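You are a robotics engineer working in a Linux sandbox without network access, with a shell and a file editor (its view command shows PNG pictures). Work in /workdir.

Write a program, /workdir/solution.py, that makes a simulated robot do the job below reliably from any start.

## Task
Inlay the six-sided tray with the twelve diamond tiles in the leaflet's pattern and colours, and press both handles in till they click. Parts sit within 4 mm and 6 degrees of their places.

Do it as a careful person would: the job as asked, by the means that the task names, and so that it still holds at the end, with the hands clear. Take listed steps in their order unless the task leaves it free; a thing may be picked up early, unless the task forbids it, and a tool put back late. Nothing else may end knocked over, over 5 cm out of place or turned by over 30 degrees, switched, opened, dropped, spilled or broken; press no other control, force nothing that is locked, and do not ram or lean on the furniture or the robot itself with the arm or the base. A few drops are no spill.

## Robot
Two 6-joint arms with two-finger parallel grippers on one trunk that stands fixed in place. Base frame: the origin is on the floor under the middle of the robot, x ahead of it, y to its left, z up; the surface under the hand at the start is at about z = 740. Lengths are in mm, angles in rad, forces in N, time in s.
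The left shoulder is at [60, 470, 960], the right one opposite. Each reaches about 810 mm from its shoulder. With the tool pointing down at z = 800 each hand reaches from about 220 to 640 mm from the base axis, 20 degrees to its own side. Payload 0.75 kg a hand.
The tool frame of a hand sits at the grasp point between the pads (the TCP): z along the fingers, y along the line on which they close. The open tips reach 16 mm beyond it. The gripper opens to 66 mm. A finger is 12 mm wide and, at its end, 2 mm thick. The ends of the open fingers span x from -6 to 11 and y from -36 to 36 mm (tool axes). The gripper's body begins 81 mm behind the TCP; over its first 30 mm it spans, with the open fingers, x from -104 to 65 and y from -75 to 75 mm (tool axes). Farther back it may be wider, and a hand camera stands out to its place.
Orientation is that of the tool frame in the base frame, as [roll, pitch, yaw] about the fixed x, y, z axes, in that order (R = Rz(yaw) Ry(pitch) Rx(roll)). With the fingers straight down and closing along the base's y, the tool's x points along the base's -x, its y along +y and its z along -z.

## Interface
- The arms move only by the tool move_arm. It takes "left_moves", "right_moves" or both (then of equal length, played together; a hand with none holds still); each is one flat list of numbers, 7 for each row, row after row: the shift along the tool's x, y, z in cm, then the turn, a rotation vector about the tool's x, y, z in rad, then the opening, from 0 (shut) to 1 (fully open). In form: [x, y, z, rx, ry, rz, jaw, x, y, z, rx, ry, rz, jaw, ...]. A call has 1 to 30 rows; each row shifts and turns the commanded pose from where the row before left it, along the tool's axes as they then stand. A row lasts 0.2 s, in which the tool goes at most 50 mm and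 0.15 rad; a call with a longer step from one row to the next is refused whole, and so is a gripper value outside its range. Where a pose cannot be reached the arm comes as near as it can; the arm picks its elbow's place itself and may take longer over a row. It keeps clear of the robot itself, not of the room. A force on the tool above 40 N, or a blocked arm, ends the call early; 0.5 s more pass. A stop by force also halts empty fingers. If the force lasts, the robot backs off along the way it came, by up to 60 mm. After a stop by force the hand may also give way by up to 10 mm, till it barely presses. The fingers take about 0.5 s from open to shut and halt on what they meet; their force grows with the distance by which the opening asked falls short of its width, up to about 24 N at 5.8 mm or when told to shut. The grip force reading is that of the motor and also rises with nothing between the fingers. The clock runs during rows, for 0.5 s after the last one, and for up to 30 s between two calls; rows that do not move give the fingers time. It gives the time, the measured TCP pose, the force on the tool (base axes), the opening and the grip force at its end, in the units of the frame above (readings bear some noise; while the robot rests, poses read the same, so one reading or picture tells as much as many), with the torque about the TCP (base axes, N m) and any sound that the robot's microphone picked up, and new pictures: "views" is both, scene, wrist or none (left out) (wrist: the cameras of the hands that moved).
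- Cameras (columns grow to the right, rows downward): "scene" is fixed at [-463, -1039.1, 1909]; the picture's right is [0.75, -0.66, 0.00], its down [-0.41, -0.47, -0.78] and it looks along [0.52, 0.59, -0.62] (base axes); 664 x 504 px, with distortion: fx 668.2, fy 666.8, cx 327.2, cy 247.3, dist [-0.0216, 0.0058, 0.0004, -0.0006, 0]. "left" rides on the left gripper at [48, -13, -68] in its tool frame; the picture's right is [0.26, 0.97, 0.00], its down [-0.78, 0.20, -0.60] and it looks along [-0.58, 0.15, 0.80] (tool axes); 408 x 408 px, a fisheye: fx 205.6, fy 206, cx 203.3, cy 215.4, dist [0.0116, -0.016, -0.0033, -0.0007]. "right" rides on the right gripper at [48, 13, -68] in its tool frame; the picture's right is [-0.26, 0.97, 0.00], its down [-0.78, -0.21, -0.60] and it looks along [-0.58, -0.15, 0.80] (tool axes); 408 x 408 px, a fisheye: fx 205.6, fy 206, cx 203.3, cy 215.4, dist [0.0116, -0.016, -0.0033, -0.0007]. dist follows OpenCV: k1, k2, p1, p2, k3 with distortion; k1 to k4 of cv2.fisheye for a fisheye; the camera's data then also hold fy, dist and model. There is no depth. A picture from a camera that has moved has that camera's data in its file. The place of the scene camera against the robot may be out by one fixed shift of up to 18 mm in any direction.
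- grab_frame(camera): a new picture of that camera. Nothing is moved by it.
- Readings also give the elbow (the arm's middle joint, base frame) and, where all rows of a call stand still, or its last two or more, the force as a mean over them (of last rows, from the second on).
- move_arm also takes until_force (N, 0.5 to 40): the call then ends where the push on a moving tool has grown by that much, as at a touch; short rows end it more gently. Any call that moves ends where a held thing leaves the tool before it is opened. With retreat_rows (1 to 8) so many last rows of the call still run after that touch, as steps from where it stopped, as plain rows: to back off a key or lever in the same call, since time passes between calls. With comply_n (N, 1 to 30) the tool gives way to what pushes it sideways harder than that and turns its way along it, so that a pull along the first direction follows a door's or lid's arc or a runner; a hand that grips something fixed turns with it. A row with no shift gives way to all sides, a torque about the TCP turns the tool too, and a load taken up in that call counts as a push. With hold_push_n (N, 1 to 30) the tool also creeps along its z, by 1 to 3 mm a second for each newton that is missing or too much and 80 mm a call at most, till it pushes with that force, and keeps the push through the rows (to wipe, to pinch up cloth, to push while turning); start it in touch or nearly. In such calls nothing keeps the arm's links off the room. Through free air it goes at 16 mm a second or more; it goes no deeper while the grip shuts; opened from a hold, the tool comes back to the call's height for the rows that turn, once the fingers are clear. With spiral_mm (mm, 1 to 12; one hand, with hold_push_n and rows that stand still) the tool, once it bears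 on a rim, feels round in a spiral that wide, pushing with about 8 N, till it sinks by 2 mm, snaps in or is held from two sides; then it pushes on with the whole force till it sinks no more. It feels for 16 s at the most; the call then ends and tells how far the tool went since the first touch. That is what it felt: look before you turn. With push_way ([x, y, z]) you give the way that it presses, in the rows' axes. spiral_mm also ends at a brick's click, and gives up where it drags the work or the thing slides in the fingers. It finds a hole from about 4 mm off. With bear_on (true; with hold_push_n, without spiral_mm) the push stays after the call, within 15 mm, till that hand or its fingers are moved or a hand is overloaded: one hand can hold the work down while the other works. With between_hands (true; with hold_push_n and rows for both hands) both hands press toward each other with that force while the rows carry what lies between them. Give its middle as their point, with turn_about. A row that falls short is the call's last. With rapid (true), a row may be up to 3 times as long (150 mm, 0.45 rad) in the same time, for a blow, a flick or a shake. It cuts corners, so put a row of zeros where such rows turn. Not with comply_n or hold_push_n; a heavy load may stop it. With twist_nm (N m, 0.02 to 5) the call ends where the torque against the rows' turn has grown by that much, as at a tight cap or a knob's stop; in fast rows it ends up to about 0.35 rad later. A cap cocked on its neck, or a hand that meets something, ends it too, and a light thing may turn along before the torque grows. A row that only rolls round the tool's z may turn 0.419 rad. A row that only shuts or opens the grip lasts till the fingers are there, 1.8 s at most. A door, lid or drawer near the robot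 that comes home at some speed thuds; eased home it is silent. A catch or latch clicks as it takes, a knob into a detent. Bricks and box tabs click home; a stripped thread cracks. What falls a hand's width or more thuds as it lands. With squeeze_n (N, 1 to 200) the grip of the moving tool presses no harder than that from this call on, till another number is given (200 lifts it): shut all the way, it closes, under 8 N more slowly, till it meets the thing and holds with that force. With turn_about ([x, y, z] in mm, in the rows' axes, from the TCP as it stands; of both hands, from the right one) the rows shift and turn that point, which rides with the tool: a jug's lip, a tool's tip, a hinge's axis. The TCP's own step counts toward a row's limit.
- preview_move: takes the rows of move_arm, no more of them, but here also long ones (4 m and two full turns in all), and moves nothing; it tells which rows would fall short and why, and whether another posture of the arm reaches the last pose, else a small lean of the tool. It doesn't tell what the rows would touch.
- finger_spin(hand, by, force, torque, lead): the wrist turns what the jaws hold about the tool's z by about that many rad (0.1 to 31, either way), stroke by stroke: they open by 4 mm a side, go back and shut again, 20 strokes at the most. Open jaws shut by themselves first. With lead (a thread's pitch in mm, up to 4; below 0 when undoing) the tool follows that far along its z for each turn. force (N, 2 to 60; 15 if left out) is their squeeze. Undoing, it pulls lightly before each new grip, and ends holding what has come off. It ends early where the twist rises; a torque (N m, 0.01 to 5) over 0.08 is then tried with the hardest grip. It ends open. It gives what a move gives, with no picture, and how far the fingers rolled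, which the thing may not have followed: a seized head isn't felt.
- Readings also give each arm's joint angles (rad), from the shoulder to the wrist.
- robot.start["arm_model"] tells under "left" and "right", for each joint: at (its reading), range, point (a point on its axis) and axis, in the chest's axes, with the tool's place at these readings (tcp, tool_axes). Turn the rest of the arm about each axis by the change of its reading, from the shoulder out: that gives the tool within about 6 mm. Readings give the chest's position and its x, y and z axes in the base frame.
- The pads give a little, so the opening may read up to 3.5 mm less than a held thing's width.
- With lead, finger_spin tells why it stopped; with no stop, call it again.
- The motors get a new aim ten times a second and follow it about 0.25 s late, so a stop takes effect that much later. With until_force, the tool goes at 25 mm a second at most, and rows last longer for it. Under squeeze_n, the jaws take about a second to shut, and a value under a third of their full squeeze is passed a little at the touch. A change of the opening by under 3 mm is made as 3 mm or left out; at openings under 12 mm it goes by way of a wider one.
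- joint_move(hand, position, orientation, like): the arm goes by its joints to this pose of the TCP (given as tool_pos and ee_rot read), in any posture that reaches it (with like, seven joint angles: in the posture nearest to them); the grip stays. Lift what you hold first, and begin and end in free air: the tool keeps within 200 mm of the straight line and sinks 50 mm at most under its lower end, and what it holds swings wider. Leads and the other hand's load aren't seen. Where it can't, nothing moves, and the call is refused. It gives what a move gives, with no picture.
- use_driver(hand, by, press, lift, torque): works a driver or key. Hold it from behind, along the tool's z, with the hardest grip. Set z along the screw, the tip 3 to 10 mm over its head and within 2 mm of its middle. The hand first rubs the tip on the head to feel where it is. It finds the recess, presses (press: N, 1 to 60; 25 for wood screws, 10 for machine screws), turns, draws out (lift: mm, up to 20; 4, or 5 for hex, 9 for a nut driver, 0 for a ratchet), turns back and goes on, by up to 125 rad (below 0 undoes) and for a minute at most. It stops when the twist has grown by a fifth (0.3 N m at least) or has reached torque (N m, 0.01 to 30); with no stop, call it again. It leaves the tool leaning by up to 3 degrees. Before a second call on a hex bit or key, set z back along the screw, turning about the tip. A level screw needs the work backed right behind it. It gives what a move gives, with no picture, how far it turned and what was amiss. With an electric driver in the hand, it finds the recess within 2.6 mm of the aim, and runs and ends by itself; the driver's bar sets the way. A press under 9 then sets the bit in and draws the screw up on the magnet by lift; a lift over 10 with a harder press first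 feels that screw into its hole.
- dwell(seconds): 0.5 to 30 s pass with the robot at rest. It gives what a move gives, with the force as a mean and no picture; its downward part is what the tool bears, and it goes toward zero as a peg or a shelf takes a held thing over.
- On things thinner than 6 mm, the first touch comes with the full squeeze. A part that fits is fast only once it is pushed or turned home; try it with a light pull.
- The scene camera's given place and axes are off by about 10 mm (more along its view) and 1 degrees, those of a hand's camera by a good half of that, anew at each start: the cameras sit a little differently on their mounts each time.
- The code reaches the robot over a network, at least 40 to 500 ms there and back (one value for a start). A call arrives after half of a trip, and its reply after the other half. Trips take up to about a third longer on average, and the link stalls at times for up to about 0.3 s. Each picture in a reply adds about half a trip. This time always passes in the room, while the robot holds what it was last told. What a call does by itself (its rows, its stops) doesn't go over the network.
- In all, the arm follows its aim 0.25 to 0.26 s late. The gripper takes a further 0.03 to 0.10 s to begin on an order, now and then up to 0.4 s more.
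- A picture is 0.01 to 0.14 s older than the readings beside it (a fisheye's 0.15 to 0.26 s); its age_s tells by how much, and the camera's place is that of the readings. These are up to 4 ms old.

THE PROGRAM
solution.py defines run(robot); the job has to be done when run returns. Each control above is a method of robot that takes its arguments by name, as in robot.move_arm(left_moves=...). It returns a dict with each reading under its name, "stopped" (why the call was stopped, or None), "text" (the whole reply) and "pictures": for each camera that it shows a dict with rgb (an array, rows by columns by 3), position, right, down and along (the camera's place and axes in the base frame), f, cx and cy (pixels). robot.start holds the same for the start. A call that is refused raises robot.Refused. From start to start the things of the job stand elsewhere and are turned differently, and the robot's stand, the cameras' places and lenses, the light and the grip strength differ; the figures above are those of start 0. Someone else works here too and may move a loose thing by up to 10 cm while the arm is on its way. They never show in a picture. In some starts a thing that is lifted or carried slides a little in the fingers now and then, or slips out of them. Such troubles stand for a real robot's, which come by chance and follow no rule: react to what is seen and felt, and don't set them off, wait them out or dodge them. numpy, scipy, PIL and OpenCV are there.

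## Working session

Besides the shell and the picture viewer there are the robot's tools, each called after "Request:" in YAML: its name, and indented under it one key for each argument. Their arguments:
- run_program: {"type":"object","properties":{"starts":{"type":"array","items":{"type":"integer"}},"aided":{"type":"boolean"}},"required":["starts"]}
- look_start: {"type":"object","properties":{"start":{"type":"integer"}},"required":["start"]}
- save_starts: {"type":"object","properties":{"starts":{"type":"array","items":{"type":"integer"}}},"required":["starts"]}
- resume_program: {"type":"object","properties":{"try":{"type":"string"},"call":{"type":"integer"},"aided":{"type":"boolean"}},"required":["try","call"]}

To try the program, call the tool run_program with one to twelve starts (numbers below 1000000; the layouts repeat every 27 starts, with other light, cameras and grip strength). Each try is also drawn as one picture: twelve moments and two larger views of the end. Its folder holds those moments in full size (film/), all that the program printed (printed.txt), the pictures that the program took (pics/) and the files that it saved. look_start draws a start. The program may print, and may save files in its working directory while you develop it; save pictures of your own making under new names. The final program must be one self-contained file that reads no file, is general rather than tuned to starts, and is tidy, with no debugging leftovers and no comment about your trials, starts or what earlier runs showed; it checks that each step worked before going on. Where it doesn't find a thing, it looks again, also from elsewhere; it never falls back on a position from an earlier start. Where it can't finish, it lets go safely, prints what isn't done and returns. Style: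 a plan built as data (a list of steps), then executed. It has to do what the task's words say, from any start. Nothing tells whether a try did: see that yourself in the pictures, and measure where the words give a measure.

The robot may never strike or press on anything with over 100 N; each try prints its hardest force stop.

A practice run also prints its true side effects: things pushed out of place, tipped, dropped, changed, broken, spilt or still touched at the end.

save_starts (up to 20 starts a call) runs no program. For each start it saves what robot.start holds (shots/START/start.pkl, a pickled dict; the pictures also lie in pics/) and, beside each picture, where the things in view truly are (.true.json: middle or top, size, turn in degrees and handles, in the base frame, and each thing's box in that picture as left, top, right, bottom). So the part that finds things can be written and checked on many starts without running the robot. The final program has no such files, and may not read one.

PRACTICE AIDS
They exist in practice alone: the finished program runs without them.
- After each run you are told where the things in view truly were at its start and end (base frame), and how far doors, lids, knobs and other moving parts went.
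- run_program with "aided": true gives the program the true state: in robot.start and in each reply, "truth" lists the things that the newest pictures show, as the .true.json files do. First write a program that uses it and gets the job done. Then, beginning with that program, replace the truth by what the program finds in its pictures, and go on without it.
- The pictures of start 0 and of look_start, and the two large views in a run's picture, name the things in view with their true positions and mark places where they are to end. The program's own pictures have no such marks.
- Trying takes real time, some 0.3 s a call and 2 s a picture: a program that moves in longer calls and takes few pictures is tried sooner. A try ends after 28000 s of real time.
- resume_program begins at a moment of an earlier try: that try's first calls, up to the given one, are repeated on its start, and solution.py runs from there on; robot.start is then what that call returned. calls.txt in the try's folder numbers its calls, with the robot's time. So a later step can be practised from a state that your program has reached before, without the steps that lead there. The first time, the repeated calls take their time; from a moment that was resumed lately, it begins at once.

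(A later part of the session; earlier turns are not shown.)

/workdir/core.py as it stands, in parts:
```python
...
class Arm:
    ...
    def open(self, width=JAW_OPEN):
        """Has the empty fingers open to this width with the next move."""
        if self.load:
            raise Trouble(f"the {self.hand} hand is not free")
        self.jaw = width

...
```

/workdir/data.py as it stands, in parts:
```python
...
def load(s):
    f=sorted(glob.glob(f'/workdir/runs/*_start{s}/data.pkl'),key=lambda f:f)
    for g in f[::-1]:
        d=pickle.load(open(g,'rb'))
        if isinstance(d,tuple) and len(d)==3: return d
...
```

Request:
run_program:
  starts: [100,101,102,103,104,105,106,107,108,109,110,111]

```text
start 100: the program ran to its end; ended at 1266 s after 594 calls; force stops 0; side effects: none; picture: runs/035_start100/film.png
truly, at the start (base frame, mm): cream diamond tile middle [334.0, 207.0, 761.0], turned 169.0 degrees; cream diamond tile middle [526.0, -257.0, 761.0], turned -95.0 degrees; cream diamond tile middle [448.0, 327.0, 761.0], turned -88.0 degrees; cream diamond tile middle [448.0, -377.0, 761.0], turned -93.0 degrees; green diamond tile middle [438.0, -257.0, 761.0], turned -95.0 degrees; green diamond tile middle [526.0, 207.0, 761.0], turned -88.0 degrees; green diamond tile middle [536.0, -377.0, 761.0], turned -93.0 degrees; green diamond tile middle [353.0, 404.0, 761.0], turned 107.0 degrees; blue diamond tile middle [547.0, 372.0, 761.0], turned 125.0 degrees; blue diamond tile middle [350.0, -257.0, 761.0], turned -93.0 degrees; blue diamond tile middle [438.0, 207.0, 761.0], turned -86.0 degrees; blue diamond tile middle [339.0, -400.0, 761.0], turned -58.0 degrees; brass handle middle [692.0, 329.0, 747.0],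 turned 180.0 degrees; brass handle middle [523.0, -461.0, 756.0], turned -90.0 degrees; six-sided tray middle [495.0, -25.0, 765.0], turned -90.0 degrees; inlay carrying board middle [475.0, -25.0, 753.0], turned -90.0 degrees
truly, at the end (base frame, mm): cream diamond tile middle [497.0, 23.0, 769.0], turned -90.0 degrees; cream diamond tile middle [580.0, -26.0, 769.0], turned -90.0 degrees; cream diamond tile middle [496.0, -74.0, 769.0], turned 90.0 degrees; cream diamond tile middle [410.0, -24.0, 769.0], turned 90.0 degrees; green diamond tile middle [537.0, -99.0, 769.0], turned -150.0 degrees; green diamond tile middle [454.0, 49.0, 769.0], turned 29.0 degrees; green diamond tile middle [538.0, -1.0, 769.0], turned 30.0 degrees; green diamond tile middle [453.0, -50.0, 769.0], turned -150.0 degrees; blue diamond tile middle [538.0, 48.0, 769.0], turned 150.0 degrees; blue diamond tile middle [452.0, -98.0, 769.0], turned 150.0 degrees; blue diamond tile middle [455.0, 1.0, 769.0], turned 150.0 degrees; blue diamond tile middle [538.0, -50.0, 769.0], turned 149.0 degrees; brass handle middle [494.0, -149.0, 789.0], turned -90.0 degrees; brass handle middle [496.0, 99.0, 789.0], turned 90.0 degrees
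Done.

start 101: the program ran to its end; ended at 1255 s after 571 calls; force stops 0; side effects: none; picture: runs/035_start101/film.png
truly, at the start (base frame, mm): cream diamond tile middle [350.0, 257.0, 761.0], turned -86.0 degrees; cream diamond tile middle [560.0, -173.0, 761.0], turned -90.0 degrees; cream diamond tile middle [448.0, 377.0, 761.0], turned -88.0 degrees; cream diamond tile middle [448.0, -327.0, 761.0], turned -93.0 degrees; green diamond tile middle [438.0, -207.0, 761.0], turned -95.0 degrees; green diamond tile middle [522.0, 421.0, 761.0], turned 94.0 degrees; green diamond tile middle [576.0, -400.0, 761.0], turned 3.0 degrees; green diamond tile middle [339.0, 380.0, 761.0], turned 7.0 degrees; blue diamond tile middle [633.0, 446.0, 761.0], turned 18.0 degrees; blue diamond tile middle [350.0, -207.0, 761.0], turned -93.0 degrees; blue diamond tile middle [438.0, 257.0, 761.0], turned -86.0 degrees; blue diamond tile middle [333.0, -364.0, 761.0], turned -100.0 degrees; brass handle middle [715.0, 317.0, 747.0], turned -10.0 degrees; brass handle middle [610.0, -305.0, 781.0], turned 0.0 degrees; six-sided tray middle [495.0, 25.0, 765.0], turned -90.0 degrees; inlay carrying board middle [475.0, 25.0, 753.0], turned -90.0 degrees
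truly, at the end (base frame, mm): cream diamond tile middle [579.0, 25.0, 769.0], turned 90.0 degrees; cream diamond tile middle [495.0, -23.0, 769.0], turned -91.0 degrees; cream diamond tile middle [410.0, 26.0, 769.0], turned 90.0 degrees; cream diamond tile middle [496.0, 74.0, 769.0], turned 90.0 degrees; green diamond tile middle [536.0, -48.0, 769.0], turned -150.0 degrees; green diamond tile middle [453.0, 99.0, 769.0], turned 29.0 degrees; green diamond tile middle [453.0, 1.0, 769.0], turned 30.0 degrees; green diamond tile middle [538.0, 49.0, 769.0], turned -150.0 degrees; blue diamond tile middle [537.0, 1.0, 769.0], turned -30.0 degrees; blue diamond tile middle [452.0, -47.0, 769.0], turned -30.0 degrees; blue diamond tile middle [537.0, 99.0, 769.0], turned 150.0 degrees; blue diamond tile middle [453.0, 51.0, 769.0], turned -31.0 degrees; brass handle middle [495.0, 150.0, 789.0], turned -90.0 degrees; brass handle middle [494.0, -99.0, 789.0], turned 90.0 degrees
press the right handle in: the handle has turned too far in the fingers
Done.

start 102: the program ran to its end; ended at 1508 s after 663 calls; force stops 0; side effects: none; picture: runs/035_start102/film.png
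truly, at the start (base frame, mm): cream diamond tile middle [400.0, 257.0, 761.0], turned -86.0 degrees; cream diamond tile middle [620.0, -186.0, 761.0], turned -125.0 degrees; cream diamond tile middle [488.0, 428.0, 761.0], turned -96.0 degrees; cream diamond tile middle [498.0, -327.0, 761.0], turned -93.0 degrees; green diamond tile middle [488.0, -207.0, 761.0], turned -95.0 degrees; green diamond tile middle [595.0, 219.0, 761.0], turned -168.0 degrees; green diamond tile middle [586.0, -327.0, 761.0], turned -93.0 degrees; green diamond tile middle [385.0, 422.0, 761.0], turned -6.0 degrees; blue diamond tile middle [586.0, 377.0, 761.0], turned -88.0 degrees; blue diamond tile middle [370.0, -219.0, 761.0], turned 146.0 degrees; blue diamond tile middle [488.0, 257.0, 761.0], turned -86.0 degrees; blue diamond tile middle [368.0, -390.0, 761.0], turned -125.0 degrees; brass handle middle [660.0, 355.0, 781.0], turned 0.0 degrees; brass handle middle [692.0, -391.0, 762.0], turned 94.0 degrees; six-sided tray middle [545.0, 25.0, 765.0], turned -90.0 degrees; inlay carrying board middle [525.0, 25.0, 753.0], turned -90.0 degrees
truly, at the end (base frame, mm): cream diamond tile middle [631.0, 21.0, 769.0], turned -90.0 degrees; cream diamond tile middle [548.0, -27.0, 769.0], turned -90.0 degrees; cream diamond tile middle [465.0, 22.0, 769.0], turned 90.0 degrees; cream diamond tile middle [549.0, 70.0, 769.0], turned 90.0 degrees; green diamond tile middle [589.0, -52.0, 769.0], turned -150.0 degrees; green diamond tile middle [508.0, 94.0, 769.0], turned -150.0 degrees; green diamond tile middle [507.0, -3.0, 769.0], turned 30.0 degrees; green diamond tile middle [590.0, 45.0, 769.0], turned -150.0 degrees; blue diamond tile middle [589.0, -2.0, 769.0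], turned 150.0 degrees; blue diamond tile middle [507.0, -51.0, 769.0], turned 150.0 degrees; blue diamond tile middle [590.0, 94.0, 769.0], turned 150.0 degrees; blue diamond tile middle [507.0, 46.0, 769.0], turned -30.0 degrees; brass handle middle [551.0, 146.0, 789.0], turned -90.0 degrees; brass handle middle [550.0, -103.0, 789.0], turned -90.0 degrees
lay the tile at -120 degrees: a move was stopped: stopped in row 29 (right hand): the held thing left the tool; the commanded pose is now the measured one
press the left handle in: the handle has turned too far in the fingers
Done.

start 103: the program ran to its end; ended at 2041 s after 845 calls; force stops 0; side effects: none; picture: runs/035_start103/film.png
truly, at the start (base frame, mm): cream diamond tile middle [350.0, 307.0, 761.0], turned -86.0 degrees; cream diamond tile middle [526.0, -157.0, 761.0], turned -95.0 degrees; cream diamond tile middle [454.0, 493.0, 761.0], turned 83.0 degrees; cream diamond tile middle [448.0, -277.0, 761.0], turned -93.0 degrees; green diamond tile middle [438.0, -157.0, 761.0], turned -95.0 degrees; green diamond tile middle [526.0, 307.0, 761.0], turned -88.0 degrees; green diamond tile middle [522.0, -307.0, 761.0], turned 92.0 degrees; green diamond tile middle [355.0, 520.0, 756.0], turned 133.0 degrees; blue diamond tile middle [600.0, 508.0, 760.0], turned -64.0 degrees; blue diamond tile middle [350.0, -157.0, 761.0], turned -93.0 degrees; blue diamond tile middle [438.0, 307.0, 761.0], turned -86.0 degrees; blue diamond tile middle [343.0, -286.0, 761.0], turned 93.0 degrees; brass handle middle [661.0, 380.0, 755.0], turned 6.0 degrees; brass handle middle [609.0, -135.0, 762.0], turned -167.0 degrees; six-sided tray middle [495.0, 75.0, 765.0],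 turned -90.0 degrees; inlay carrying board middle [475.0, 75.0, 753.0], turned -90.0 degrees
truly, at the end (base frame, mm): cream diamond tile middle [579.0, 75.0, 769.0], turned 90.0 degrees; cream diamond tile middle [495.0, 26.0, 769.0], turned -90.0 degrees; cream diamond tile middle [409.0, 75.0, 769.0], turned -90.0 degrees; cream diamond tile middle [495.0, 124.0, 769.0], turned -90.0 degrees; green diamond tile middle [537.0, 2.0, 769.0], turned -150.0 degrees; green diamond tile middle [452.0, 148.0, 769.0], turned -150.0 degrees; green diamond tile middle [453.0, 50.0, 769.0], turned -150.0 degrees; green diamond tile middle [537.0, 100.0, 769.0], turned -150.0 degrees; blue diamond tile middle [453.0, 2.0, 769.0], turned 151.0 degrees; blue diamond tile middle [538.0, 51.0, 769.0], turned -30.0 degrees; blue diamond tile middle [537.0, 148.0, 769.0], turned 150.0 degrees; blue diamond tile middle [453.0, 100.0, 769.0], turned -30.0 degrees; brass handle middle [494.0, -50.0, 789.0], turned -90.0 degrees; brass handle middle [494.0, 199.0, 789.0], turned 90.0 degrees
press the left handle in: the handle has turned too far in the fingers
press the left handle in: a move was stopped: stopped in row 3 (left hand): the held thing left the tool; the commanded pose is now the measured one
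press the right handle in: the handle has turned too far in the fingers
press the right handle in: a move was stopped: stopped in row 6 (right hand): the held thing left the tool; the commanded pose is now the measured one
press the right handle in: a move was stopped: stopped in row 8 (right hand): the held thing left the tool; the commanded pose is now the measured one
Done.

start 104: the program ran to its end; ended at 1672 s after 781 calls; force stops 0; side effects: none; picture: runs/035_start104/film.png
truly, at the start (base frame, mm): cream diamond tile middle [350.0, 207.0, 761.0], turned -86.0 degrees; cream diamond tile middle [526.0, -257.0, 761.0], turned -95.0 degrees; cream diamond tile middle [506.0, 355.0, 761.0], turned 140.0 degrees; cream diamond tile middle [662.0, -309.0, 757.0], turned 137.0 degrees; green diamond tile middle [438.0, -257.0, 761.0], turned -95.0 degrees; green diamond tile middle [526.0, 207.0, 761.0], turned -88.0 degrees; green diamond tile middle [536.0, -377.0, 761.0], turned -93.0 degrees; green diamond tile middle [360.0, 327.0, 761.0], turned -86.0 degrees; blue diamond tile middle [634.0, 401.0, 761.0], turned 104.0 degrees; blue diamond tile middle [325.0, -254.0, 761.0], turned 122.0 degrees; blue diamond tile middle [438.0, 207.0, 761.0], turned -86.0 degrees; blue diamond tile middle [446.0, -412.0, 761.0], turned -78.0 degrees; brass handle middle [649.0, 227.0, 757.0], turned 63.0 degrees; brass handle middle [623.0, -420.0, 762.0], turned -59.0 degrees; six-sided tray middle [495.0, -25.0, 765.0], turned -90.0 degrees; inlay carrying board middle [475.0, -25.0, 753.0], turned -90.0 degrees
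truly, at the end (base frame, mm): cream diamond tile middle [579.0, -26.0, 769.0], turned -90.0 degrees; cream diamond tile middle [409.0, -25.0, 769.0], turned -90.0 degrees; cream diamond tile middle [495.0, 23.0, 769.0], turned 90.0 degrees; cream diamond tile middle [494.0, -75.0, 769.0], turned -90.0 degrees; green diamond tile middle [537.0, -2.0, 769.0], turned 30.0 degrees; green diamond tile middle [452.0, -49.0, 769.0], turned 30.0 degrees; green diamond tile middle [536.0, -99.0, 769.0], turned 30.0 degrees; green diamond tile middle [452.0, 48.0, 769.0], turned 30.0 degrees; blue diamond tile middle [453.0, -1.0, 769.0], turned -30.0 degrees; blue diamond tile middle [537.0, -50.0, 769.0], turned -30.0 degrees; blue diamond tile middle [537.0, 47.0, 769.0], turned -30.0 degrees; blue diamond tile middle [452.0, -99.0, 769.0], turned 150.0 degrees; brass handle middle [494.0, -150.0, 789.0], turned -90.0 degrees; brass handle middle [495.0, 99.0, 789.0], turned 89.0 degrees
lay the tile at 120 degrees: a move was stopped: stopped in row 7 (left hand): the held thing left the tool; the commanded pose is now the measured one
lay the tile at 150 degrees: a move was stopped: stopped in row 7 (left hand): the held thing left the tool; the commanded pose is now the measured one
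lay the tile at 150 degrees: no blue part can be brought to its place
lay the tile at 150 degrees: the tile does not go into its slot
Done.

start 105: the program ran to its end; ended at 1983 s after 790 calls; force stops 0; side effects: none; picture: runs/035_start105/film.png
truly, at the start (base frame, mm): cream diamond tile middle [409.0, 155.0, 761.0], turned -99.0 degrees; cream diamond tile middle [626.0, -257.0, 761.0], turned -95.0 degrees; cream diamond tile middle [548.0, 327.0, 761.0], turned -88.0 degrees; cream diamond tile middle [548.0, -377.0, 761.0], turned -93.0 degrees; green diamond tile middle [538.0, -257.0, 761.0], turned -95.0 degrees; green diamond tile middle [626.0, 207.0, 761.0], turned -88.0 degrees; green diamond tile middle [636.0, -377.0, 761.0], turned -93.0 degrees; green diamond tile middle [455.0, 410.0, 760.0], turned -102.0 degrees; blue diamond tile middle [636.0, 327.0, 761.0], turned -88.0 degrees; blue diamond tile middle [428.0, -234.0, 761.0], turned -114.0 degrees; blue diamond tile middle [538.0, 207.0, 761.0], turned -86.0 degrees; blue diamond tile middle [439.0, -418.0, 761.0], turned -41.0 degrees; brass handle middle [710.0, 305.0, 781.0], turned 0.0 degrees; brass handle middle [727.0, -416.0, 762.0], turned -64.0 degrees; inlay carrying board middle [575.0, -25.0, 753.0], turned -90.0 degrees; six-sided tray middle [595.0, -25.0, 765.0], turned -90.0 degrees
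truly, at the end (base frame, mm): cream diamond tile middle [599.0, -72.0, 769.0], turned -89.0 degrees; cream diamond tile middle [516.0, -25.0, 769.0], turned -89.0 degrees; cream diamond tile middle [598.0, 24.0, 769.0], turned 91.0 degrees; cream diamond tile middle [682.0, -23.0, 769.0], turned 91.0 degrees; green diamond tile middle [640.0, -97.0, 769.0], turned 31.0 degrees; green diamond tile middle [557.0, 47.0, 769.0], turned 31.0 degrees; green diamond tile middle [640.0, 0.0, 769.0], turned 31.0 degrees; green diamond tile middle [558.0, -49.0, 769.0], turned 31.0 degrees; blue diamond tile middle [557.0, -1.0, 769.0], turned -29.0 degrees; blue diamond tile middle [558.0, -96.0, 769.0], turned -29.0 degrees; blue diamond tile middle [639.0, 50.0, 769.0], turned -29.0 degrees; blue diamond tile middle [641.0, -48.0, 769.0], turned 151.0 degrees; brass handle middle [599.0, 100.0, 789.0], turned -89.0 degrees; brass handle middle [602.0, -149.0, 789.0], turned -89.0 degrees
lay the tile at 180 degrees: a move was stopped: stopped in row 7 (right hand): the held thing left the tool; the commanded pose is now the measured one
press the left handle in: the handle has turned too far in the fingers
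Done.

start 106: the program ran to its end; ended at 1719 s after 681 calls; force stops 0; side effects: none; picture: runs/035_start106/film.png
truly, at the start (base frame, mm): cream diamond tile middle [368.0, 178.0, 761.0], turned -39.0 degrees; cream diamond tile middle [643.0, -281.0, 761.0], turned -28.0 degrees; cream diamond tile middle [366.0, 2.0, 761.0], turned 98.0 degrees; cream diamond tile middle [475.0, -489.0, 761.0], turned 10.0 degrees; green diamond tile middle [483.0, -364.0, 761.0], turned -90.0 degrees; green diamond tile middle [500.0, 313.0, 761.0], turned -67.0 degrees; green diamond tile middle [595.0, -493.0, 761.0], turned -108.0 degrees; green diamond tile middle [374.0, 346.0, 761.0], turned 74.0 degrees; blue diamond tile middle [586.0, 142.0, 761.0], turned 102.0 degrees; blue diamond tile middle [358.0, -281.0, 761.0], turned -71.0 degrees; blue diamond tile middle [479.0, 140.0, 761.0], turned -107.0 degrees; blue diamond tile middle [366.0, -434.0, 761.0], turned 66.0 degrees; brass handle middle [687.0, 343.0, 753.0], turned 52.0 degrees; brass handle middle [692.0, -510.0, 753.0], turned -31.0 degrees; inlay carrying board middle [525.0, -75.0, 753.0], turned -90.0 degrees; six-sided tray middle [545.0, -75.0, 765.0], turned -90.0 degrees
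truly, at the end (base frame, mm): cream diamond tile middle [550.0, -121.0, 769.0], turned 90.0 degrees; cream diamond tile middle [632.0, -72.0, 769.0], turned 90.0 degrees; cream diamond tile middle [466.0, -72.0, 769.0], turned 90.0 degrees; cream diamond tile middle [549.0, -24.0, 769.0], turned -90.0 degrees; green diamond tile middle [508.0, 0.0, 769.0], turned -150.0 degrees; green diamond tile middle [591.0, -48.0, 769.0], turned 30.0 degrees; green diamond tile middle [591.0, -145.0, 769.0], turned 30.0 degrees; green diamond tile middle [508.0, -97.0, 769.0], turned -150.0 degrees; blue diamond tile middle [508.0, -48.0, 769.0], turned 150.0 degrees; blue diamond tile middle [508.0, -145.0, 769.0], turned 150.0 degrees; blue diamond tile middle [590.0, 1.0, 769.0], turned 150.0 degrees; blue diamond tile middle [591.0, -96.0, 769.0], turned 150.0 degrees; brass handle middle [551.0, 52.0, 789.0], turned 90.0 degrees; brass handle middle [551.0, -197.0, 789.0], turned -90.0 degrees
Done.

start 107: the program ran to its end; ended at 1247 s after 586 calls; force stops 0; side effects: none; picture: runs/035_start107/film.png
truly, at the start (base frame, mm): cream diamond tile middle [350.0, 207.0, 761.0], turned -86.0 degrees; cream diamond tile middle [526.0, -257.0, 761.0], turned -95.0 degrees; cream diamond tile middle [448.0, 327.0, 761.0], turned -88.0 degrees; cream diamond tile middle [448.0, -377.0, 761.0], turned -93.0 degrees; green diamond tile middle [438.0, -257.0, 761.0], turned -95.0 degrees; green diamond tile middle [526.0, 207.0, 761.0], turned -88.0 degrees; green diamond tile middle [548.0, -389.0, 761.0], turned 71.0 degrees; green diamond tile middle [360.0, 327.0, 761.0], turned -86.0 degrees; blue diamond tile middle [536.0, 327.0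, 761.0], turned -88.0 degrees; blue diamond tile middle [329.0, -298.0, 761.0], turned -68.0 degrees; blue diamond tile middle [436.0, 188.0, 761.0], turned 109.0 degrees; blue diamond tile middle [338.0, -421.0, 761.0], turned 162.0 degrees; brass handle middle [664.0, 335.0, 754.0], turned 6.0 degrees; brass handle middle [646.0, -407.0, 758.0], turned 56.0 degrees; six-sided tray middle [495.0, -25.0, 765.0], turned -90.0 degrees; inlay carrying board middle [475.0, -25.0, 753.0], turned -90.0 degrees
truly, at the end (base frame, mm): cream diamond tile middle [495.0, -74.0, 769.0], turned 89.0 degrees; cream diamond tile middle [579.0, -25.0, 769.0], turned -90.0 degrees; cream diamond tile middle [496.0, 25.0, 769.0], turned 90.0 degrees; cream diamond tile middle [410.0, -24.0, 769.0], turned 90.0 degrees; green diamond tile middle [536.0, -98.0, 769.0], turned 30.0 degrees; green diamond tile middle [453.0, 49.0, 769.0], turned 30.0 degrees; green diamond tile middle [538.0, -1.0, 769.0], turned -150.0 degrees; green diamond tile middle [453.0, -48.0, 769.0], turned 27.0 degrees; blue diamond tile middle [537.0, 48.0, 769.0], turned 150.0 degrees; blue diamond tile middle [452.0, -97.0, 769.0], turned 150.0 degrees; blue diamond tile middle [452.0, 1.0, 769.0], turned -30.0 degrees; blue diamond tile middle [537.0, -49.0, 769.0], turned -31.0 degrees; brass handle middle [495.0, 100.0, 789.0], turned 90.0 degrees; brass handle middle [494.0, -149.0, 789.0], turned -90.0 degrees
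lay the tile at -90 degrees: a move was stopped: stopped in row 3 (left hand): the held thing left the tool; the commanded pose is now the measured one
lay the tile at -90 degrees: a move was stopped: stopped in row 7 (left hand): the held thing left the tool; the commanded pose is now the measured one
press the right handle in: a pose is beyond the right arm's reach
empty the hands: a pose is beyond the right arm's reach
empty the hands: a pose is beyond the right arm's reach
empty the hands: a pose is beyond the right arm's reach
Done.

start 108: the program ran to its end; ended at 1641 s after 683 calls; force stops 0; side effects: none; picture: runs/035_start108/film.png
truly, at the start (base frame, mm): cream diamond tile middle [373.0, 282.0, 761.0], turned -39.0 degrees; cream diamond tile middle [622.0, -187.0, 761.0], turned 108.0 degrees; cream diamond tile middle [498.0, 377.0, 761.0], turned -88.0 degrees; cream diamond tile middle [498.0, -327.0, 761.0], turned -93.0 degrees; green diamond tile middle [488.0, -207.0, 761.0], turned -95.0 degrees; green diamond tile middle [576.0, 257.0, 761.0], turned -88.0 degrees; green diamond tile middle [601.0, -372.0, 761.0], turned 160.0 degrees; green diamond tile middle [378.0, 438.0, 761.0], turned -128.0 degrees; blue diamond tile middle [586.0, 377.0, 761.0], turned -88.0 degrees; blue diamond tile middle [394.0, -186.0, 761.0], turned 77.0 degrees; blue diamond tile middle [488.0, 257.0, 761.0], turned -86.0 degrees; blue diamond tile middle [381.0, -381.0, 761.0], turned 27.0 degrees; brass handle middle [698.0, 417.0, 762.0], turned -156.0 degrees; brass handle middle [714.0, -334.0, 753.0], turned 0.0 degrees; inlay carrying board middle [525.0, 25.0, 753.0], turned -90.0 degrees; six-sided tray middle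 [545.0, 25.0, 765.0], turned -90.0 degrees
truly, at the end (base frame, mm): cream diamond tile middle [632.0, 27.0, 769.0], turned 90.0 degrees; cream diamond tile middle [549.0, 76.0, 769.0], turned 90.0 degrees; cream diamond tile middle [466.0, 26.0, 769.0], turned 90.0 degrees; cream diamond tile middle [549.0, -21.0, 769.0], turned 90.0 degrees; green diamond tile middle [590.0, -46.0, 769.0], turned -150.0 degrees; green diamond tile middle [507.0, 99.0, 769.0], turned 30.0 degrees; green diamond tile middle [508.0, 2.0, 769.0], turned -150.0 degrees; green diamond tile middle [591.0, 52.0, 769.0], turned 30.0 degrees; blue diamond tile middle [590.0, 100.0, 769.0], turned 150.0 degrees; blue diamond tile middle [508.0, -45.0, 769.0], turned 150.0 degrees; blue diamond tile middle [590.0, 4.0, 769.0], turned 150.0 degrees; blue diamond tile middle [507.0, 51.0, 769.0], turned -30.0 degrees; brass handle middle [550.0, 151.0, 789.0], turned 90.0 degrees; brass handle middle [551.0, -98.0, 789.0], turned -90.0 degrees
lay the tile at 120 degrees: the tile does not lie flat in its slot
Done.

start 109: the program ran to its end; ended at 1321 s after 585 calls; force stops 0; side effects: none; picture: runs/035_start109/film.png
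truly, at the start (base frame, mm): cream diamond tile middle [411.0, 244.0, 761.0], turned 55.0 degrees; cream diamond tile middle [626.0, -207.0, 761.0], turned -95.0 degrees; cream diamond tile middle [548.0, 377.0, 761.0], turned -88.0 degrees; cream diamond tile middle [548.0, -327.0, 761.0], turned -93.0 degrees; green diamond tile middle [538.0, -207.0, 761.0], turned -95.0 degrees; green diamond tile middle [626.0, 257.0, 761.0], turned -88.0 degrees; green diamond tile middle [636.0, -327.0, 761.0], turned -93.0 degrees; green diamond tile middle [460.0, 377.0, 761.0], turned -86.0 degrees; blue diamond tile middle [636.0, 377.0, 761.0], turned -88.0 degrees; blue diamond tile middle [418.0, -55.0, 761.0], turned 86.0 degrees; blue diamond tile middle [538.0, 257.0, 761.0], turned -86.0 degrees; blue diamond tile middle [441.0, -339.0, 761.0], turned -10.0 degrees; brass handle middle [741.0, 282.0, 762.0], turned 125.0 degrees; brass handle middle [708.0, -195.0, 762.0], turned -155.0 degrees; inlay carrying board middle [575.0, 25.0, 753.0], turned -90.0 degrees; six-sided tray middle [595.0, 25.0, 765.0], turned -90.0 degrees
truly, at the end (base frame, mm): cream diamond tile middle [680.0, 23.0, 769.0], turned 90.0 degrees; cream diamond tile middle [597.0, -25.0, 769.0], turned -90.0 degrees; cream diamond tile middle [514.0, 22.0, 769.0], turned 90.0 degrees; cream diamond tile middle [597.0, 71.0, 769.0], turned 90.0 degrees; green diamond tile middle [638.0, -50.0, 769.0], turned -150.0 degrees; green diamond tile middle [555.0, 95.0, 769.0], turned -150.0 degrees; green diamond tile middle [556.0, -1.0, 769.0], turned 30.0 degrees; green diamond tile middle [639.0, 47.0, 769.0], turned 30.0 degrees; blue diamond tile middle [638.0, -1.0, 769.0], turned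 150.0 degrees; blue diamond tile middle [556.0, -49.0, 769.0], turned -30.0 degrees; blue diamond tile middle [638.0, 96.0, 769.0], turned 150.0 degrees; blue diamond tile middle [556.0, 47.0, 769.0], turned 150.0 degrees; brass handle middle [598.0, 147.0, 789.0], turned 90.0 degrees; brass handle middle [600.0, -102.0, 789.0], turned -89.0 degrees
Done.

start 110: the program ran to its end; ended at 1527 s after 636 calls; force stops 0; side effects: none; picture: runs/035_start110/film.png
truly, at the start (base frame, mm): cream diamond tile middle [333.0, 234.0, 761.0], turned -159.0 degrees; cream diamond tile middle [526.0, -257.0, 761.0], turned -95.0 degrees; cream diamond tile middle [448.0, 327.0, 761.0], turned -88.0 degrees; cream diamond tile middle [448.0, -377.0, 761.0], turned -93.0 degrees; green diamond tile middle [438.0, -257.0, 761.0], turned -95.0 degrees; green diamond tile middle [595.0, 200.0, 761.0], turned 77.0 degrees; green diamond tile middle [539.0, -459.0, 760.0], turned -95.0 degrees; green diamond tile middle [334.0, 379.0, 761.0], turned -37.0 degrees; blue diamond tile middle [536.0, 327.0, 761.0], turned -88.0 degrees; blue diamond tile middle [328.0, -225.0, 761.0], turned -90.0 degrees; blue diamond tile middle [438.0, 207.0, 761.0], turned -86.0 degrees; blue diamond tile middle [342.0, -428.0, 761.0], turned 13.0 degrees; brass handle middle [687.0, 334.0, 747.0], turned 177.0 degrees; brass handle middle [604.0, -241.0, 762.0], turned -17.0 degrees; six-sided tray middle [495.0, -25.0, 765.0], turned -90.0 degrees; inlay carrying board middle [475.0, -25.0, 753.0], turned -90.0 degrees
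truly, at the end (base frame, mm): cream diamond tile middle [496.0, -74.0, 769.0], turned 90.0 degrees; cream diamond tile middle [579.0, -25.0, 769.0], turned -90.0 degrees; cream diamond tile middle [495.0, 23.0, 769.0], turned 90.0 degrees; cream diamond tile middle [410.0, -26.0, 769.0], turned 90.0 degrees; green diamond tile middle [537.0, -99.0, 769.0], turned 30.0 degrees; green diamond tile middle [454.0, -49.0, 769.0], turned 30.0 degrees; green diamond tile middle [537.0, -1.0, 769.0], turned 30.0 degrees; green diamond tile middle [452.0, 48.0, 769.0], turned -150.0 degrees; blue diamond tile middle [452.0, 0.0, 769.0], turned 150.0 degrees; blue diamond tile middle [453.0, -99.0, 769.0], turned -30.0 degrees; blue diamond tile middle [537.0, 48.0, 769.0], turned -30.0 degrees; blue diamond tile middle [537.0, -49.0, 769.0], turned 150.0 degrees; brass handle middle [495.0, -150.0, 789.0], turned -90.0 degrees; brass handle middle [494.0, 99.0, 789.0], turned 90.0 degrees
press the right handle in: the handle has turned too far in the fingers
Done.

start 111: the program ran to its end; ended at 1700 s after 759 calls; force stops 0; side effects: none; picture: runs/035_start111/film.png
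truly, at the start (base frame, mm): cream diamond tile middle [418.0, 305.0, 761.0], turned 122.0 degrees; cream diamond tile middle [626.0, -157.0, 761.0], turned -95.0 degrees; cream diamond tile middle [548.0, 427.0, 761.0], turned -88.0 degrees; cream diamond tile middle [544.0, -300.0, 761.0], turned 79.0 degrees; green diamond tile middle [551.0, -131.0, 761.0], turned 90.0 degrees; green diamond tile middle [626.0, 307.0, 761.0], turned -88.0 degrees; green diamond tile middle [622.0, -307.0, 761.0], turned 89.0 degrees; green diamond tile middle [460.0, 427.0, 761.0], turned -86.0 degrees; blue diamond tile middle [636.0, 427.0, 761.0], turned -88.0 degrees; blue diamond tile middle [435.0, -144.0, 761.0], turned 83.0 degrees; blue diamond tile middle [538.0, 307.0, 761.0], turned -86.0 degrees; blue diamond tile middle [460.0, -277.0, 761.0], turned -95.0 degrees; brass handle middle [710.0, 405.0, 781.0], turned 0.0 degrees; brass handle middle [756.0, -218.0, 758.0], turned 2.0 degrees; inlay carrying board middle [575.0, 75.0, 753.0], turned -90.0 degrees; six-sided tray middle [595.0, 75.0, 765.0], turned -90.0 degrees
truly, at the end (base frame, mm): cream diamond tile middle [685.0, 70.0, 769.0], turned -90.0 degrees; cream diamond tile middle [602.0, 22.0, 769.0], turned -90.0 degrees; cream diamond tile middle [519.0, 69.0, 769.0], turned 90.0 degrees; cream diamond tile middle [602.0, 118.0, 769.0], turned -90.0 degrees; green diamond tile middle [561.0, 46.0, 769.0], turned 30.0 degrees; green diamond tile middle [560.0, 142.0, 769.0], turned -150.0 degrees; green diamond tile middle [643.0, -4.0, 769.0], turned -150.0 degrees; green diamond tile middle [644.0, 94.0, 769.0], turned 30.0 degrees; blue diamond tile middle [643.0, 46.0, 769.0], turned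 150.0 degrees; blue diamond tile middle [561.0, -2.0, 769.0], turned 150.0 degrees; blue diamond tile middle [643.0, 143.0, 769.0], turned 150.0 degrees; blue diamond tile middle [561.0, 94.0, 769.0], turned 150.0 degrees; brass handle middle [603.0, 194.0, 789.0], turned -90.0 degrees; brass handle middle [604.0, -55.0, 789.0], turned -90.0 degrees
press the right handle in: a move was stopped: stopped in row 4 (right hand): the held thing left the tool; the commanded pose is now the measured one
press the right handle in: no brass part can be brought to its place
Done.
```

View /workdir/runs/035_start107/film.png

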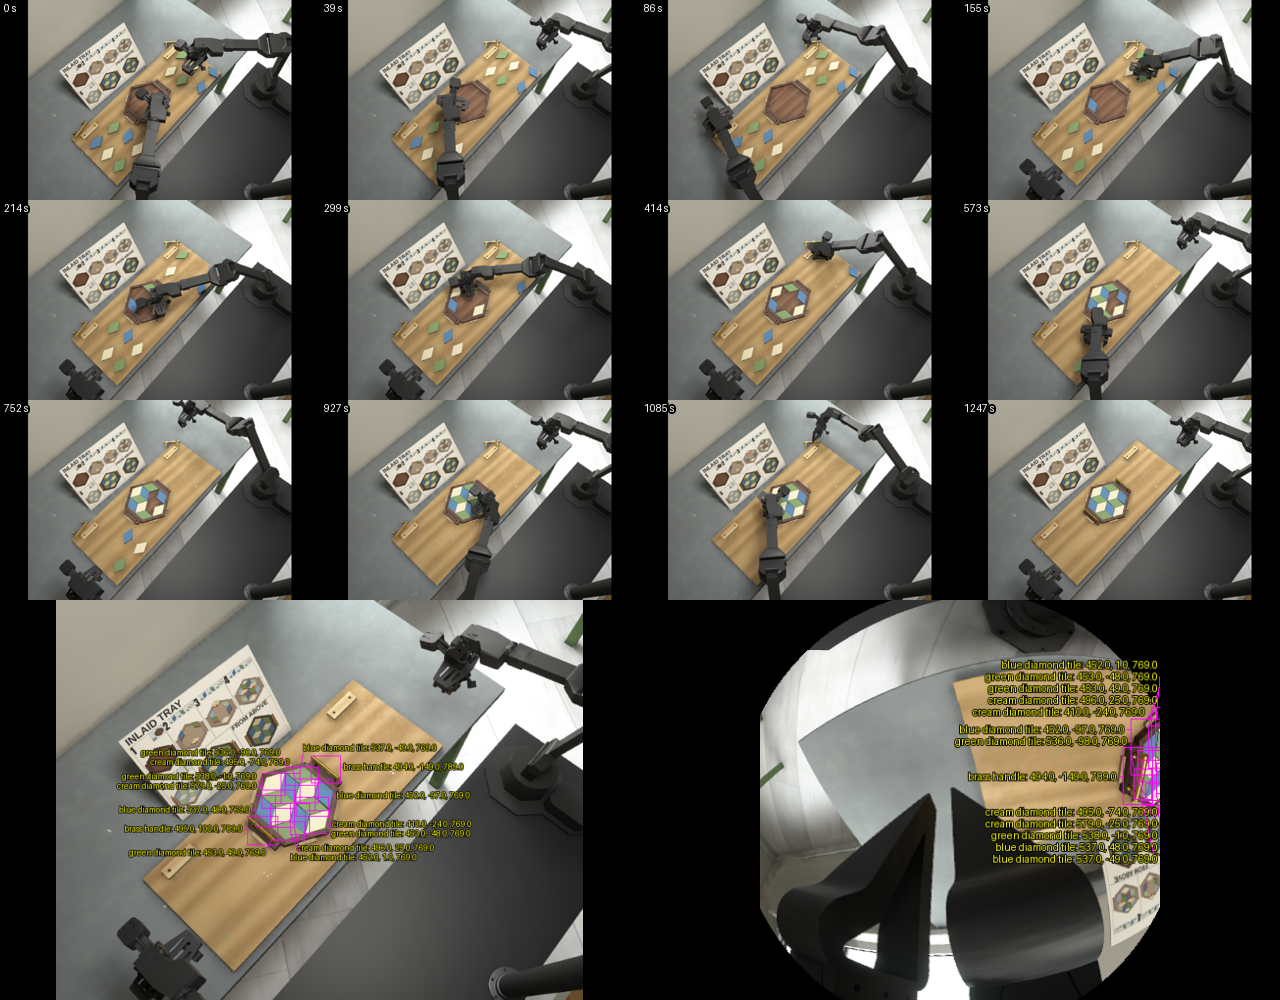

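```bash
cd /workdir; ls runs/035_start107 | head -20; ls runs/035_start107/pics | wc -l; tail -5 runs/035_start107/calls.txt | cut -c1-200; cp solution.py final_035.py; df -h /workdir | tail -1
```

```text
calls.txt
film
film.png
pics
printed.txt
solution.py
338
582 1233.7 s move_arm
583 1238.6 s move_arm
584 1239.4 s move_arm
585 1241.9 s move_arm
586 1246.8 s move_arm
/dev/vda        252G  8.9G   73G  11% /
```

```bash
cd /workdir/runs/035_start107; ls pics | tail -4; cat pics/$(ls pics | grep json | tail -1) | head -c 600; echo; python - <<'E'
import json,glob
calls={int(l.split()[0]):l.split()[1:] for l in open('calls.txt') if l[0].isdigit()}
for f in sorted(glob.glob('pics/*.json'))[-42:]:
    d=json.load(open(f)); print(f[5:-5],[round(x) for x in d['position']],[round(x,2) for x in d['along']],d.get('clock',''))
E
awk '$2>1000 && $2<1130' calls.txt | awk '{printf "%s:%s ",$1,$2}'
```

```text
633_right.json
633_right.png
642_left.json
642_left.png
{"position": [424.1, 54.4, 915.7], "right": [0.5299, 0.8422, -0.0997], "down": [0.5066, -0.2201, 0.8337], "along": [0.6801, -0.4922, -0.5432], "f": 205.6, "cx": 203.3, "cy": 215.4, "fy": 206.0, "dist": [0.0116, -0.016, -0.0033, -0.0007], "model": "fisheye", "age_s": 0.218}
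497_left [390, 411, 877] [-0.25, -0.91, -0.33] 
499_left [388, 408, 826] [-0.27, -0.91, -0.32] 
506_left [367, -58, 858] [0.93, 0.13, -0.35] 
508_left [365, -60, 835] [0.93, 0.11, -0.35] 
512_left [366, -59, 823] [0.93, 0.11, -0.35] 
519_left [365, -60, 873] [0.93, 0.1, -0.36] 
521_left [426, 56, 920] [0.68, -0.49, -0.54] 
523_left [624, 388, 901] [0.3, -0.66, -0.69] 
525_left [625, 386, 855] [0.3, -0.66, -0.69] 
532_left [444, 160, 896] [0.73, -0.51, -0.45] 
534_left [435, 162, 880] [0.74, -0.52, -0.42] 
536_left [436, 162, 870] [0.74, -0.52, -0.43] 
541_left [438, 159, 856] [0.74, -0.53, -0.42] 
546_left [433, 159, 847] [0.78, -0.52, -0.35] 
551_left [487, 202, 881] [0.32, -0.91, -0.26] 
553_left [444, 87, 915] [0.71, -0.14, -0.69] 
555_left [466, 94, 905] [0.76, 0.05, -0.64] 
564_left [488, 202, 888] [0.33, -0.91, -0.25] 
566_left [444, 87, 911] [0.71, -0.13, -0.69] 
568_left [469, 146, 940] [0.27, -0.6, -0.75] 
576_right [613, -503, 859] [0.69, 0.49, -0.53] 
578_right [604, -483, 822] [0.68, 0.51, -0.53] 
582_left [444, 120, 967] [0.53, -0.65, -0.54] 
584_left [376, 273, 1068] [0.6, 0.11, -0.8] 
586_left [526, 293, 1025] [0.72, 0.12, -0.69] 
588_left [372, 41, 1031] [0.71, 0.11, -0.7] 
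591_right [372, -321, 1074] [0.6, -0.14, -0.79] 
593_right [521, -342, 1034] [0.71, -0.15, -0.69] 
595_right [421, -90, 1052] [0.58, -0.14, -0.8] 
597_right [589, -512, 918] [0.73, -0.11, -0.68] 
599_right [579, -368, 913] [0.72, -0.11, -0.69] 
601_left [425, 53, 915] [0.68, -0.49, -0.54] 
603_right [612, -471, 891] [0.66, 0.41, -0.63] 
605_right [605, -463, 842] [0.66, 0.42, -0.62] 
614_right [574, -202, 852] [-0.88, 0.48, 0.0] 
616_right [574, -205, 838] [-0.87, 0.48, 0.08] 
618_right [573, -203, 823] [-0.87, 0.48, 0.09] 
622_right [575, -202, 805] [-0.87, 0.48, 0.11] 
629_right [483, -251, 895] [0.36, 0.9, -0.25] 
631_right [460, -126, 919] [0.59, 0.06, -0.81] 
633_right [470, -188, 944] [0.25, 0.6, -0.76] 
642_left [424, 54, 916] [0.68, -0.49, -0.54] 
493:1006.3 494:1007.5 495:1011.1 496:1015.6 497:1016.4 498:1022.1 499:1022.9 500:1025.6 501:1026.4 502:1029.5 503:1030.7 504:1037.3 505:1040.2 506:1041.4 507:1043.6 508:1050.1 509:1050.9 510:1056.6 511:1057.3 512:1061.7 513:1062.5 514:1063.9 515:1067.5 516:1069.7 517:1071.3 518:1072.7 519:1075.3 520:1080.2 521:1081.0 522:1082.6 523:1083.4 524:1084.7 525:1086.9 526:1087.7 527:1091.1 528:1091.9 529:1094.4 530:1095.2 531:1098.7 532:1099.5 533:1104.0 534:1107.8 535:1108.6 536:1111.1 537:1111.9 538:1115.2 539:1116.0 540:1120.8 541:1121.6 542:1123.9 543:1124.7 
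```

```bash
cd /workdir; for d in runs/034_* runs/031_*; do echo -n "${d#runs/}: "; grep -E 'STROKE|> start_peg|! start_peg' $d/log.txt | awk '/> start_peg/{printf " |"} /STROKE/{printf "s"} /! start_peg/{printf "!"}'; echo; done; for s in 79 63 60; do echo == $s; awk '/> start_peg/{b=""} {b=b"\n"$0} /! start_peg/{print b; exit}' runs/034_start$s/log.txt | grep -E 'start_peg|STROKE|grip view| go ' | cut -c1-150 | tail -22; done
```

```text
034_start54:  |sss |s
034_start55:  |s |s
034_start58:  |s |s
034_start60:  |s! |s |ss
034_start63:  |s |sss! |s
034_start64:  |sss |ss
034_start67:  |s |s
034_start71:  |s |ss
034_start77:  |s |s
034_start78:  |s |s
034_start79:  |ss! |s |s
034_start80:  |s |s
031_start11:  |s |s
031_start16:  |s |ss! |s
031_start18:  |s |ss! |s
031_start19:  |s |s
031_start2:  |s |ss
031_start22:  |s |ss
031_start5:  |s |ss
031_start57:  |sss! |ss
== 79
1438  > start_peg  <1.29 brass(553.8,303.4,762.8 y-122.0 t87.9) L w12/24 c0.25 tool-tilt18 ->(479.9,49.8,809.2 y-0.4 t0.0)> 1.00
1447    grip view193 shift(tool) [ 0.7 -0.3  1.8] turn [ 1.8 -1.2  0.1] (82, 105) 1 (82, 105) w 11.9
1448    go L (480.0,62.7,843.1 y0.9 t71.4) miss [ 1.2 -0.5  3.6] [-0.4  0.   0.2] F [0.4, -0.3, 0.4]
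1449    grip view194 shift(tool) [ 0.1 -0.3  1.6] turn [ 3.2 -0.7  0.4] (85, 107) 1 (85, 107) w 11.9
1451    go L (479.6,64.5,833.2 y1.7 t74.6) miss [ 0.9 -0.6  0.7] [-0.5  0.1  0.3] F [0.6, -0.6, 0.7]
1452    grip view195 shift(tool) [-0.1  0.1  0.3] turn [ 2.7 -0.8  0.4] (86, 109) 1 (86, 109) w 11.9
1454    go L (479.0,65.3,827.5 y2.6 t77.3) miss [ 0.3 -0.4  0.7] [-0.5 -0.1  0.3] F [-0.9, -0.1, 0.5]
1456    go L (479.0,65.3,823.5 y2.6 t77.3) miss [-1.   0.  -1.1] [-0.2 -0.  -0.1] F [-3.3, 2.4, 0.3]
1461    go L (482.3,62.2,814.5 y2.6 t77.3) miss [ 0.6  0.5 -1.3] [-0.  -0.3 -0. ] F [-3.8, 2.6, 3.5]
1461    grip view196 shift(tool) [-0.1  0.1  0.1] turn [-10.5   7.1  -1.3] (68, 96) 48 (77, 98) w 11.9
1461 STROKE 0 196 [ 1.5 -4.4 -4.4] [1.  5.6 0. ]
1464    go L (482.0,61.7,821.5 y2.6 t77.2) miss [ 0.7 -0.3  4.1] [-0.3 -0.5 -0.1] F [4.2, -3.6, -3.7]
1468    go L (480.2,55.6,823.7 y-4.6 t67.4) miss [-0.7 -2.3  3.7] [-0.  -0.2 -0.3] F [-0.3, -0.4, -3.0]
1469    go L (480.2,55.6,819.7 y-4.6 t67.4) miss [-0.5 -2.2 -0.2] [-0.1 -0.  -0.1] F [-3.8, 3.8, 2.0]
1474    go L (483.5,52.5,810.7 y-4.6 t67.4) miss [ 0.9  1.4 -5.1] [0.3 0.2 0.4] F [-7.2, 6.2, 5.1]
1475    grip view197 shift(tool) [ 0.5 -1.4 12.2] turn [15.3  3.3 -1.7] (43, 103) 48 (81, 96) w 11.6
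1475 STROKE 0 197 [ 0.2 -1.6 -4.6] [0.9 4.6 0. ]
1475  ! start_peg Trouble('the handle has turned too far in the fingers')
== 63
1097    grip view134 shift(tool) [-0.1  0.1 -0.1] turn [2.4 0.6 0.3] (93, 114) 1 (93, 114) w 11.8
1099    go R (493.6,-60.1,833.3 y1.6 t68.2) miss [ 1.5 -0.4  1.2] [ 0.2 -0.4 -0.1] F [-3.9, -2.1, 0.1]
1100    grip view135 shift(tool) [-0.  -0.2  0.5] turn [-1.1 -0.2 -0.1] (96, 114) 1 (96, 114) w 11.8
1102    go R (493.3,-61.0,828.1 y1.4 t69.3) miss [1.1 0.1 2.8] [ 0.5 -0.3 -0.3] F [-1.5, -0.3, 1.0]
1103    go R (493.3,-61.0,824.1 y1.4 t69.3) miss [ 0.3 -0.1  0.1] [ 0.4  0.1 -0.3] F [-1.6, -1.1, 1.0]
1108    go R (496.6,-58.0,815.1 y1.4 t69.3) miss [-1.  -1.4 -5.5] [-0.4  0.3 -0.1] F [-4.0, -3.1, 4.9]
1108    grip view136 shift(tool) [ 0. -0. -0.] turn [-0.6  1.3  0.1] (91, 115) 1 (91, 115) w 11.8
1108 STROKE 0 136 [2.9 1.9 0.1] [2.9 2.1 0. ]
1110    go R (497.5,-56.5,826.8 y1.6 t69.6) miss [0.5 0.4 0.1] [ 0.3 -0.1 -0.1] F [3.6, 2.4, -3.1]
1112    go R (493.5,-61.3,828.1 y2.8 t70.0) miss [0.2 0.6 1. ] [ 0.3 -0.   0.2] F [3.9, 1.5, -3.6]
1113    go R (493.5,-61.3,824.1 y2.8 t70.0) miss [-0.5 -0.7 -1.6] [-0.1  0.1 -0.3] F [-3.9, -2.6, 1.2]
1118    go R (496.9,-58.2,815.1 y2.8 t70.0) miss [ 3.4 -3.1 -4.5] [-0.2  0.4 -0.7] F [-5.0, -3.3, 4.4]
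1119    grip view137 shift(tool) [-0.1  0.1 -1. ] turn [-4.8  1.7 -0. ] (98, 117) 1 (98, 117) w 11.8
1119 STROKE 0 137 [-1.1  0.2 -0.3] [-1.  -0.2  0. ]
1121    go R (493.5,-54.9,825.6 y3.6 t70.2) miss [ 0.1 -0.1  0.5] [ 0.3 -0.3 -0.1] F [3.0, 1.1, -3.7]
1122    go R (493.8,-60.2,826.6 y4.4 t74.9) miss [-0.1  0.1  0.9] [ 0.5  0.2 -0.3] F [-3.3, -1.7, 1.0]
1124    go R (493.8,-60.2,822.6 y4.4 t74.9) miss [0.  0.  0.4] [ 0.2  0.2 -0.1] F [0.3, -0.6, 0.4]
1129    go R (497.1,-57.2,813.6 y4.4 t74.9) miss [ 3.3 -3.3 -4.4] [-0.5 -0.2 -0.7] F [-6.5, -2.8, 5.7]
1130    grip view138 shift(tool) [-0.1  0.2  0. ] turn [-4.6  2.  -0.2] (89, 115) 1 (89, 115) w 11.8
1130 STROKE 0 138 [-1.3  1.3 -0.7] [-1.  0.  0.]
1131    go R (494.0,-53.6,824.3 y5.1 t75.4) miss [-0.   0.  -0.5] [ 0.2 -0.1 -0.2] F [3.8, 1.7, -3.3]
1131  ! start_peg Trouble('the handle has turned too far in the fingers')
== 60
1227  > start_peg  <1.05 brass(691.2,381.7,748.4 y-101.7 t88.4) L w12/24 c0.17 tool-tilt21 ->(495.6,101.3,809.2 y0.2 t0.0)> 1.00
1235    grip view169 shift(tool) [0.5 0.5 0.3] turn [-2.9  0.1  2. ] (91, 120) 1 (91, 120) w 11.8
1238    go L (488.4,113.7,841.3 y-170.0 t73.7) miss [0.5 0.2 2.1] [-0.5 -0.2  0.3] F [-0.5, 0.3, 1.5]
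1239    grip view170 shift(tool) [-0.   0.1  0.1] turn [-0.6 -0.  -0.3] (91, 120) 1 (91, 120) w 11.8
1241    go L (488.2,113.8,831.2 y-170.1 t74.2) miss [-1.2  0.2 -1.5] [-0.2  0.5 -0.1] F [-1.4, 0.7, 0.3]
1242    grip view171 shift(tool) [-0.4  0.7  1. ] turn [-0.9 -0.1 -0.7] (90, 118) 1 (90, 118) w 11.8
1243    go L (487.3,114.8,826.9 y-170.4 t75.1) miss [-0.1  0.1 -0.1] [-0.5  0.1  0. ] F [-0.1, -0.7, 0.1]
1244    go L (487.3,114.8,822.9 y-170.4 t75.1) miss [ 0.2 -0.7  1.3] [-0.2 -0.1  0. ] F [-2.8, 2.2, 1.6]
1249    go L (490.6,111.7,813.9 y-170.4 t75.1) miss [ 0.9  1.5 -2.1] [ 0.4 -0.1  0.2] F [-5.7, 4.2, 4.6]
1249    grip view172 shift(tool) [ 0.4 -0.8 -0.4] turn [-3.   2.7  1.3] (78, 115) 95 (82, 115) w 11.8
1249 STROKE 0 172 [-0.1  1.  -2.6] [-1.3  3.5  0. ]
1253    go L (489.6,110.2,822.3 y-170.6 t75.5) miss [0.6 0.3 0.5] [ 0.1 -0.   0.1] F [1.9, -0.7, -4.5]
1253  ! start_peg Trouble('the handle has turned too far in the fingers')
```

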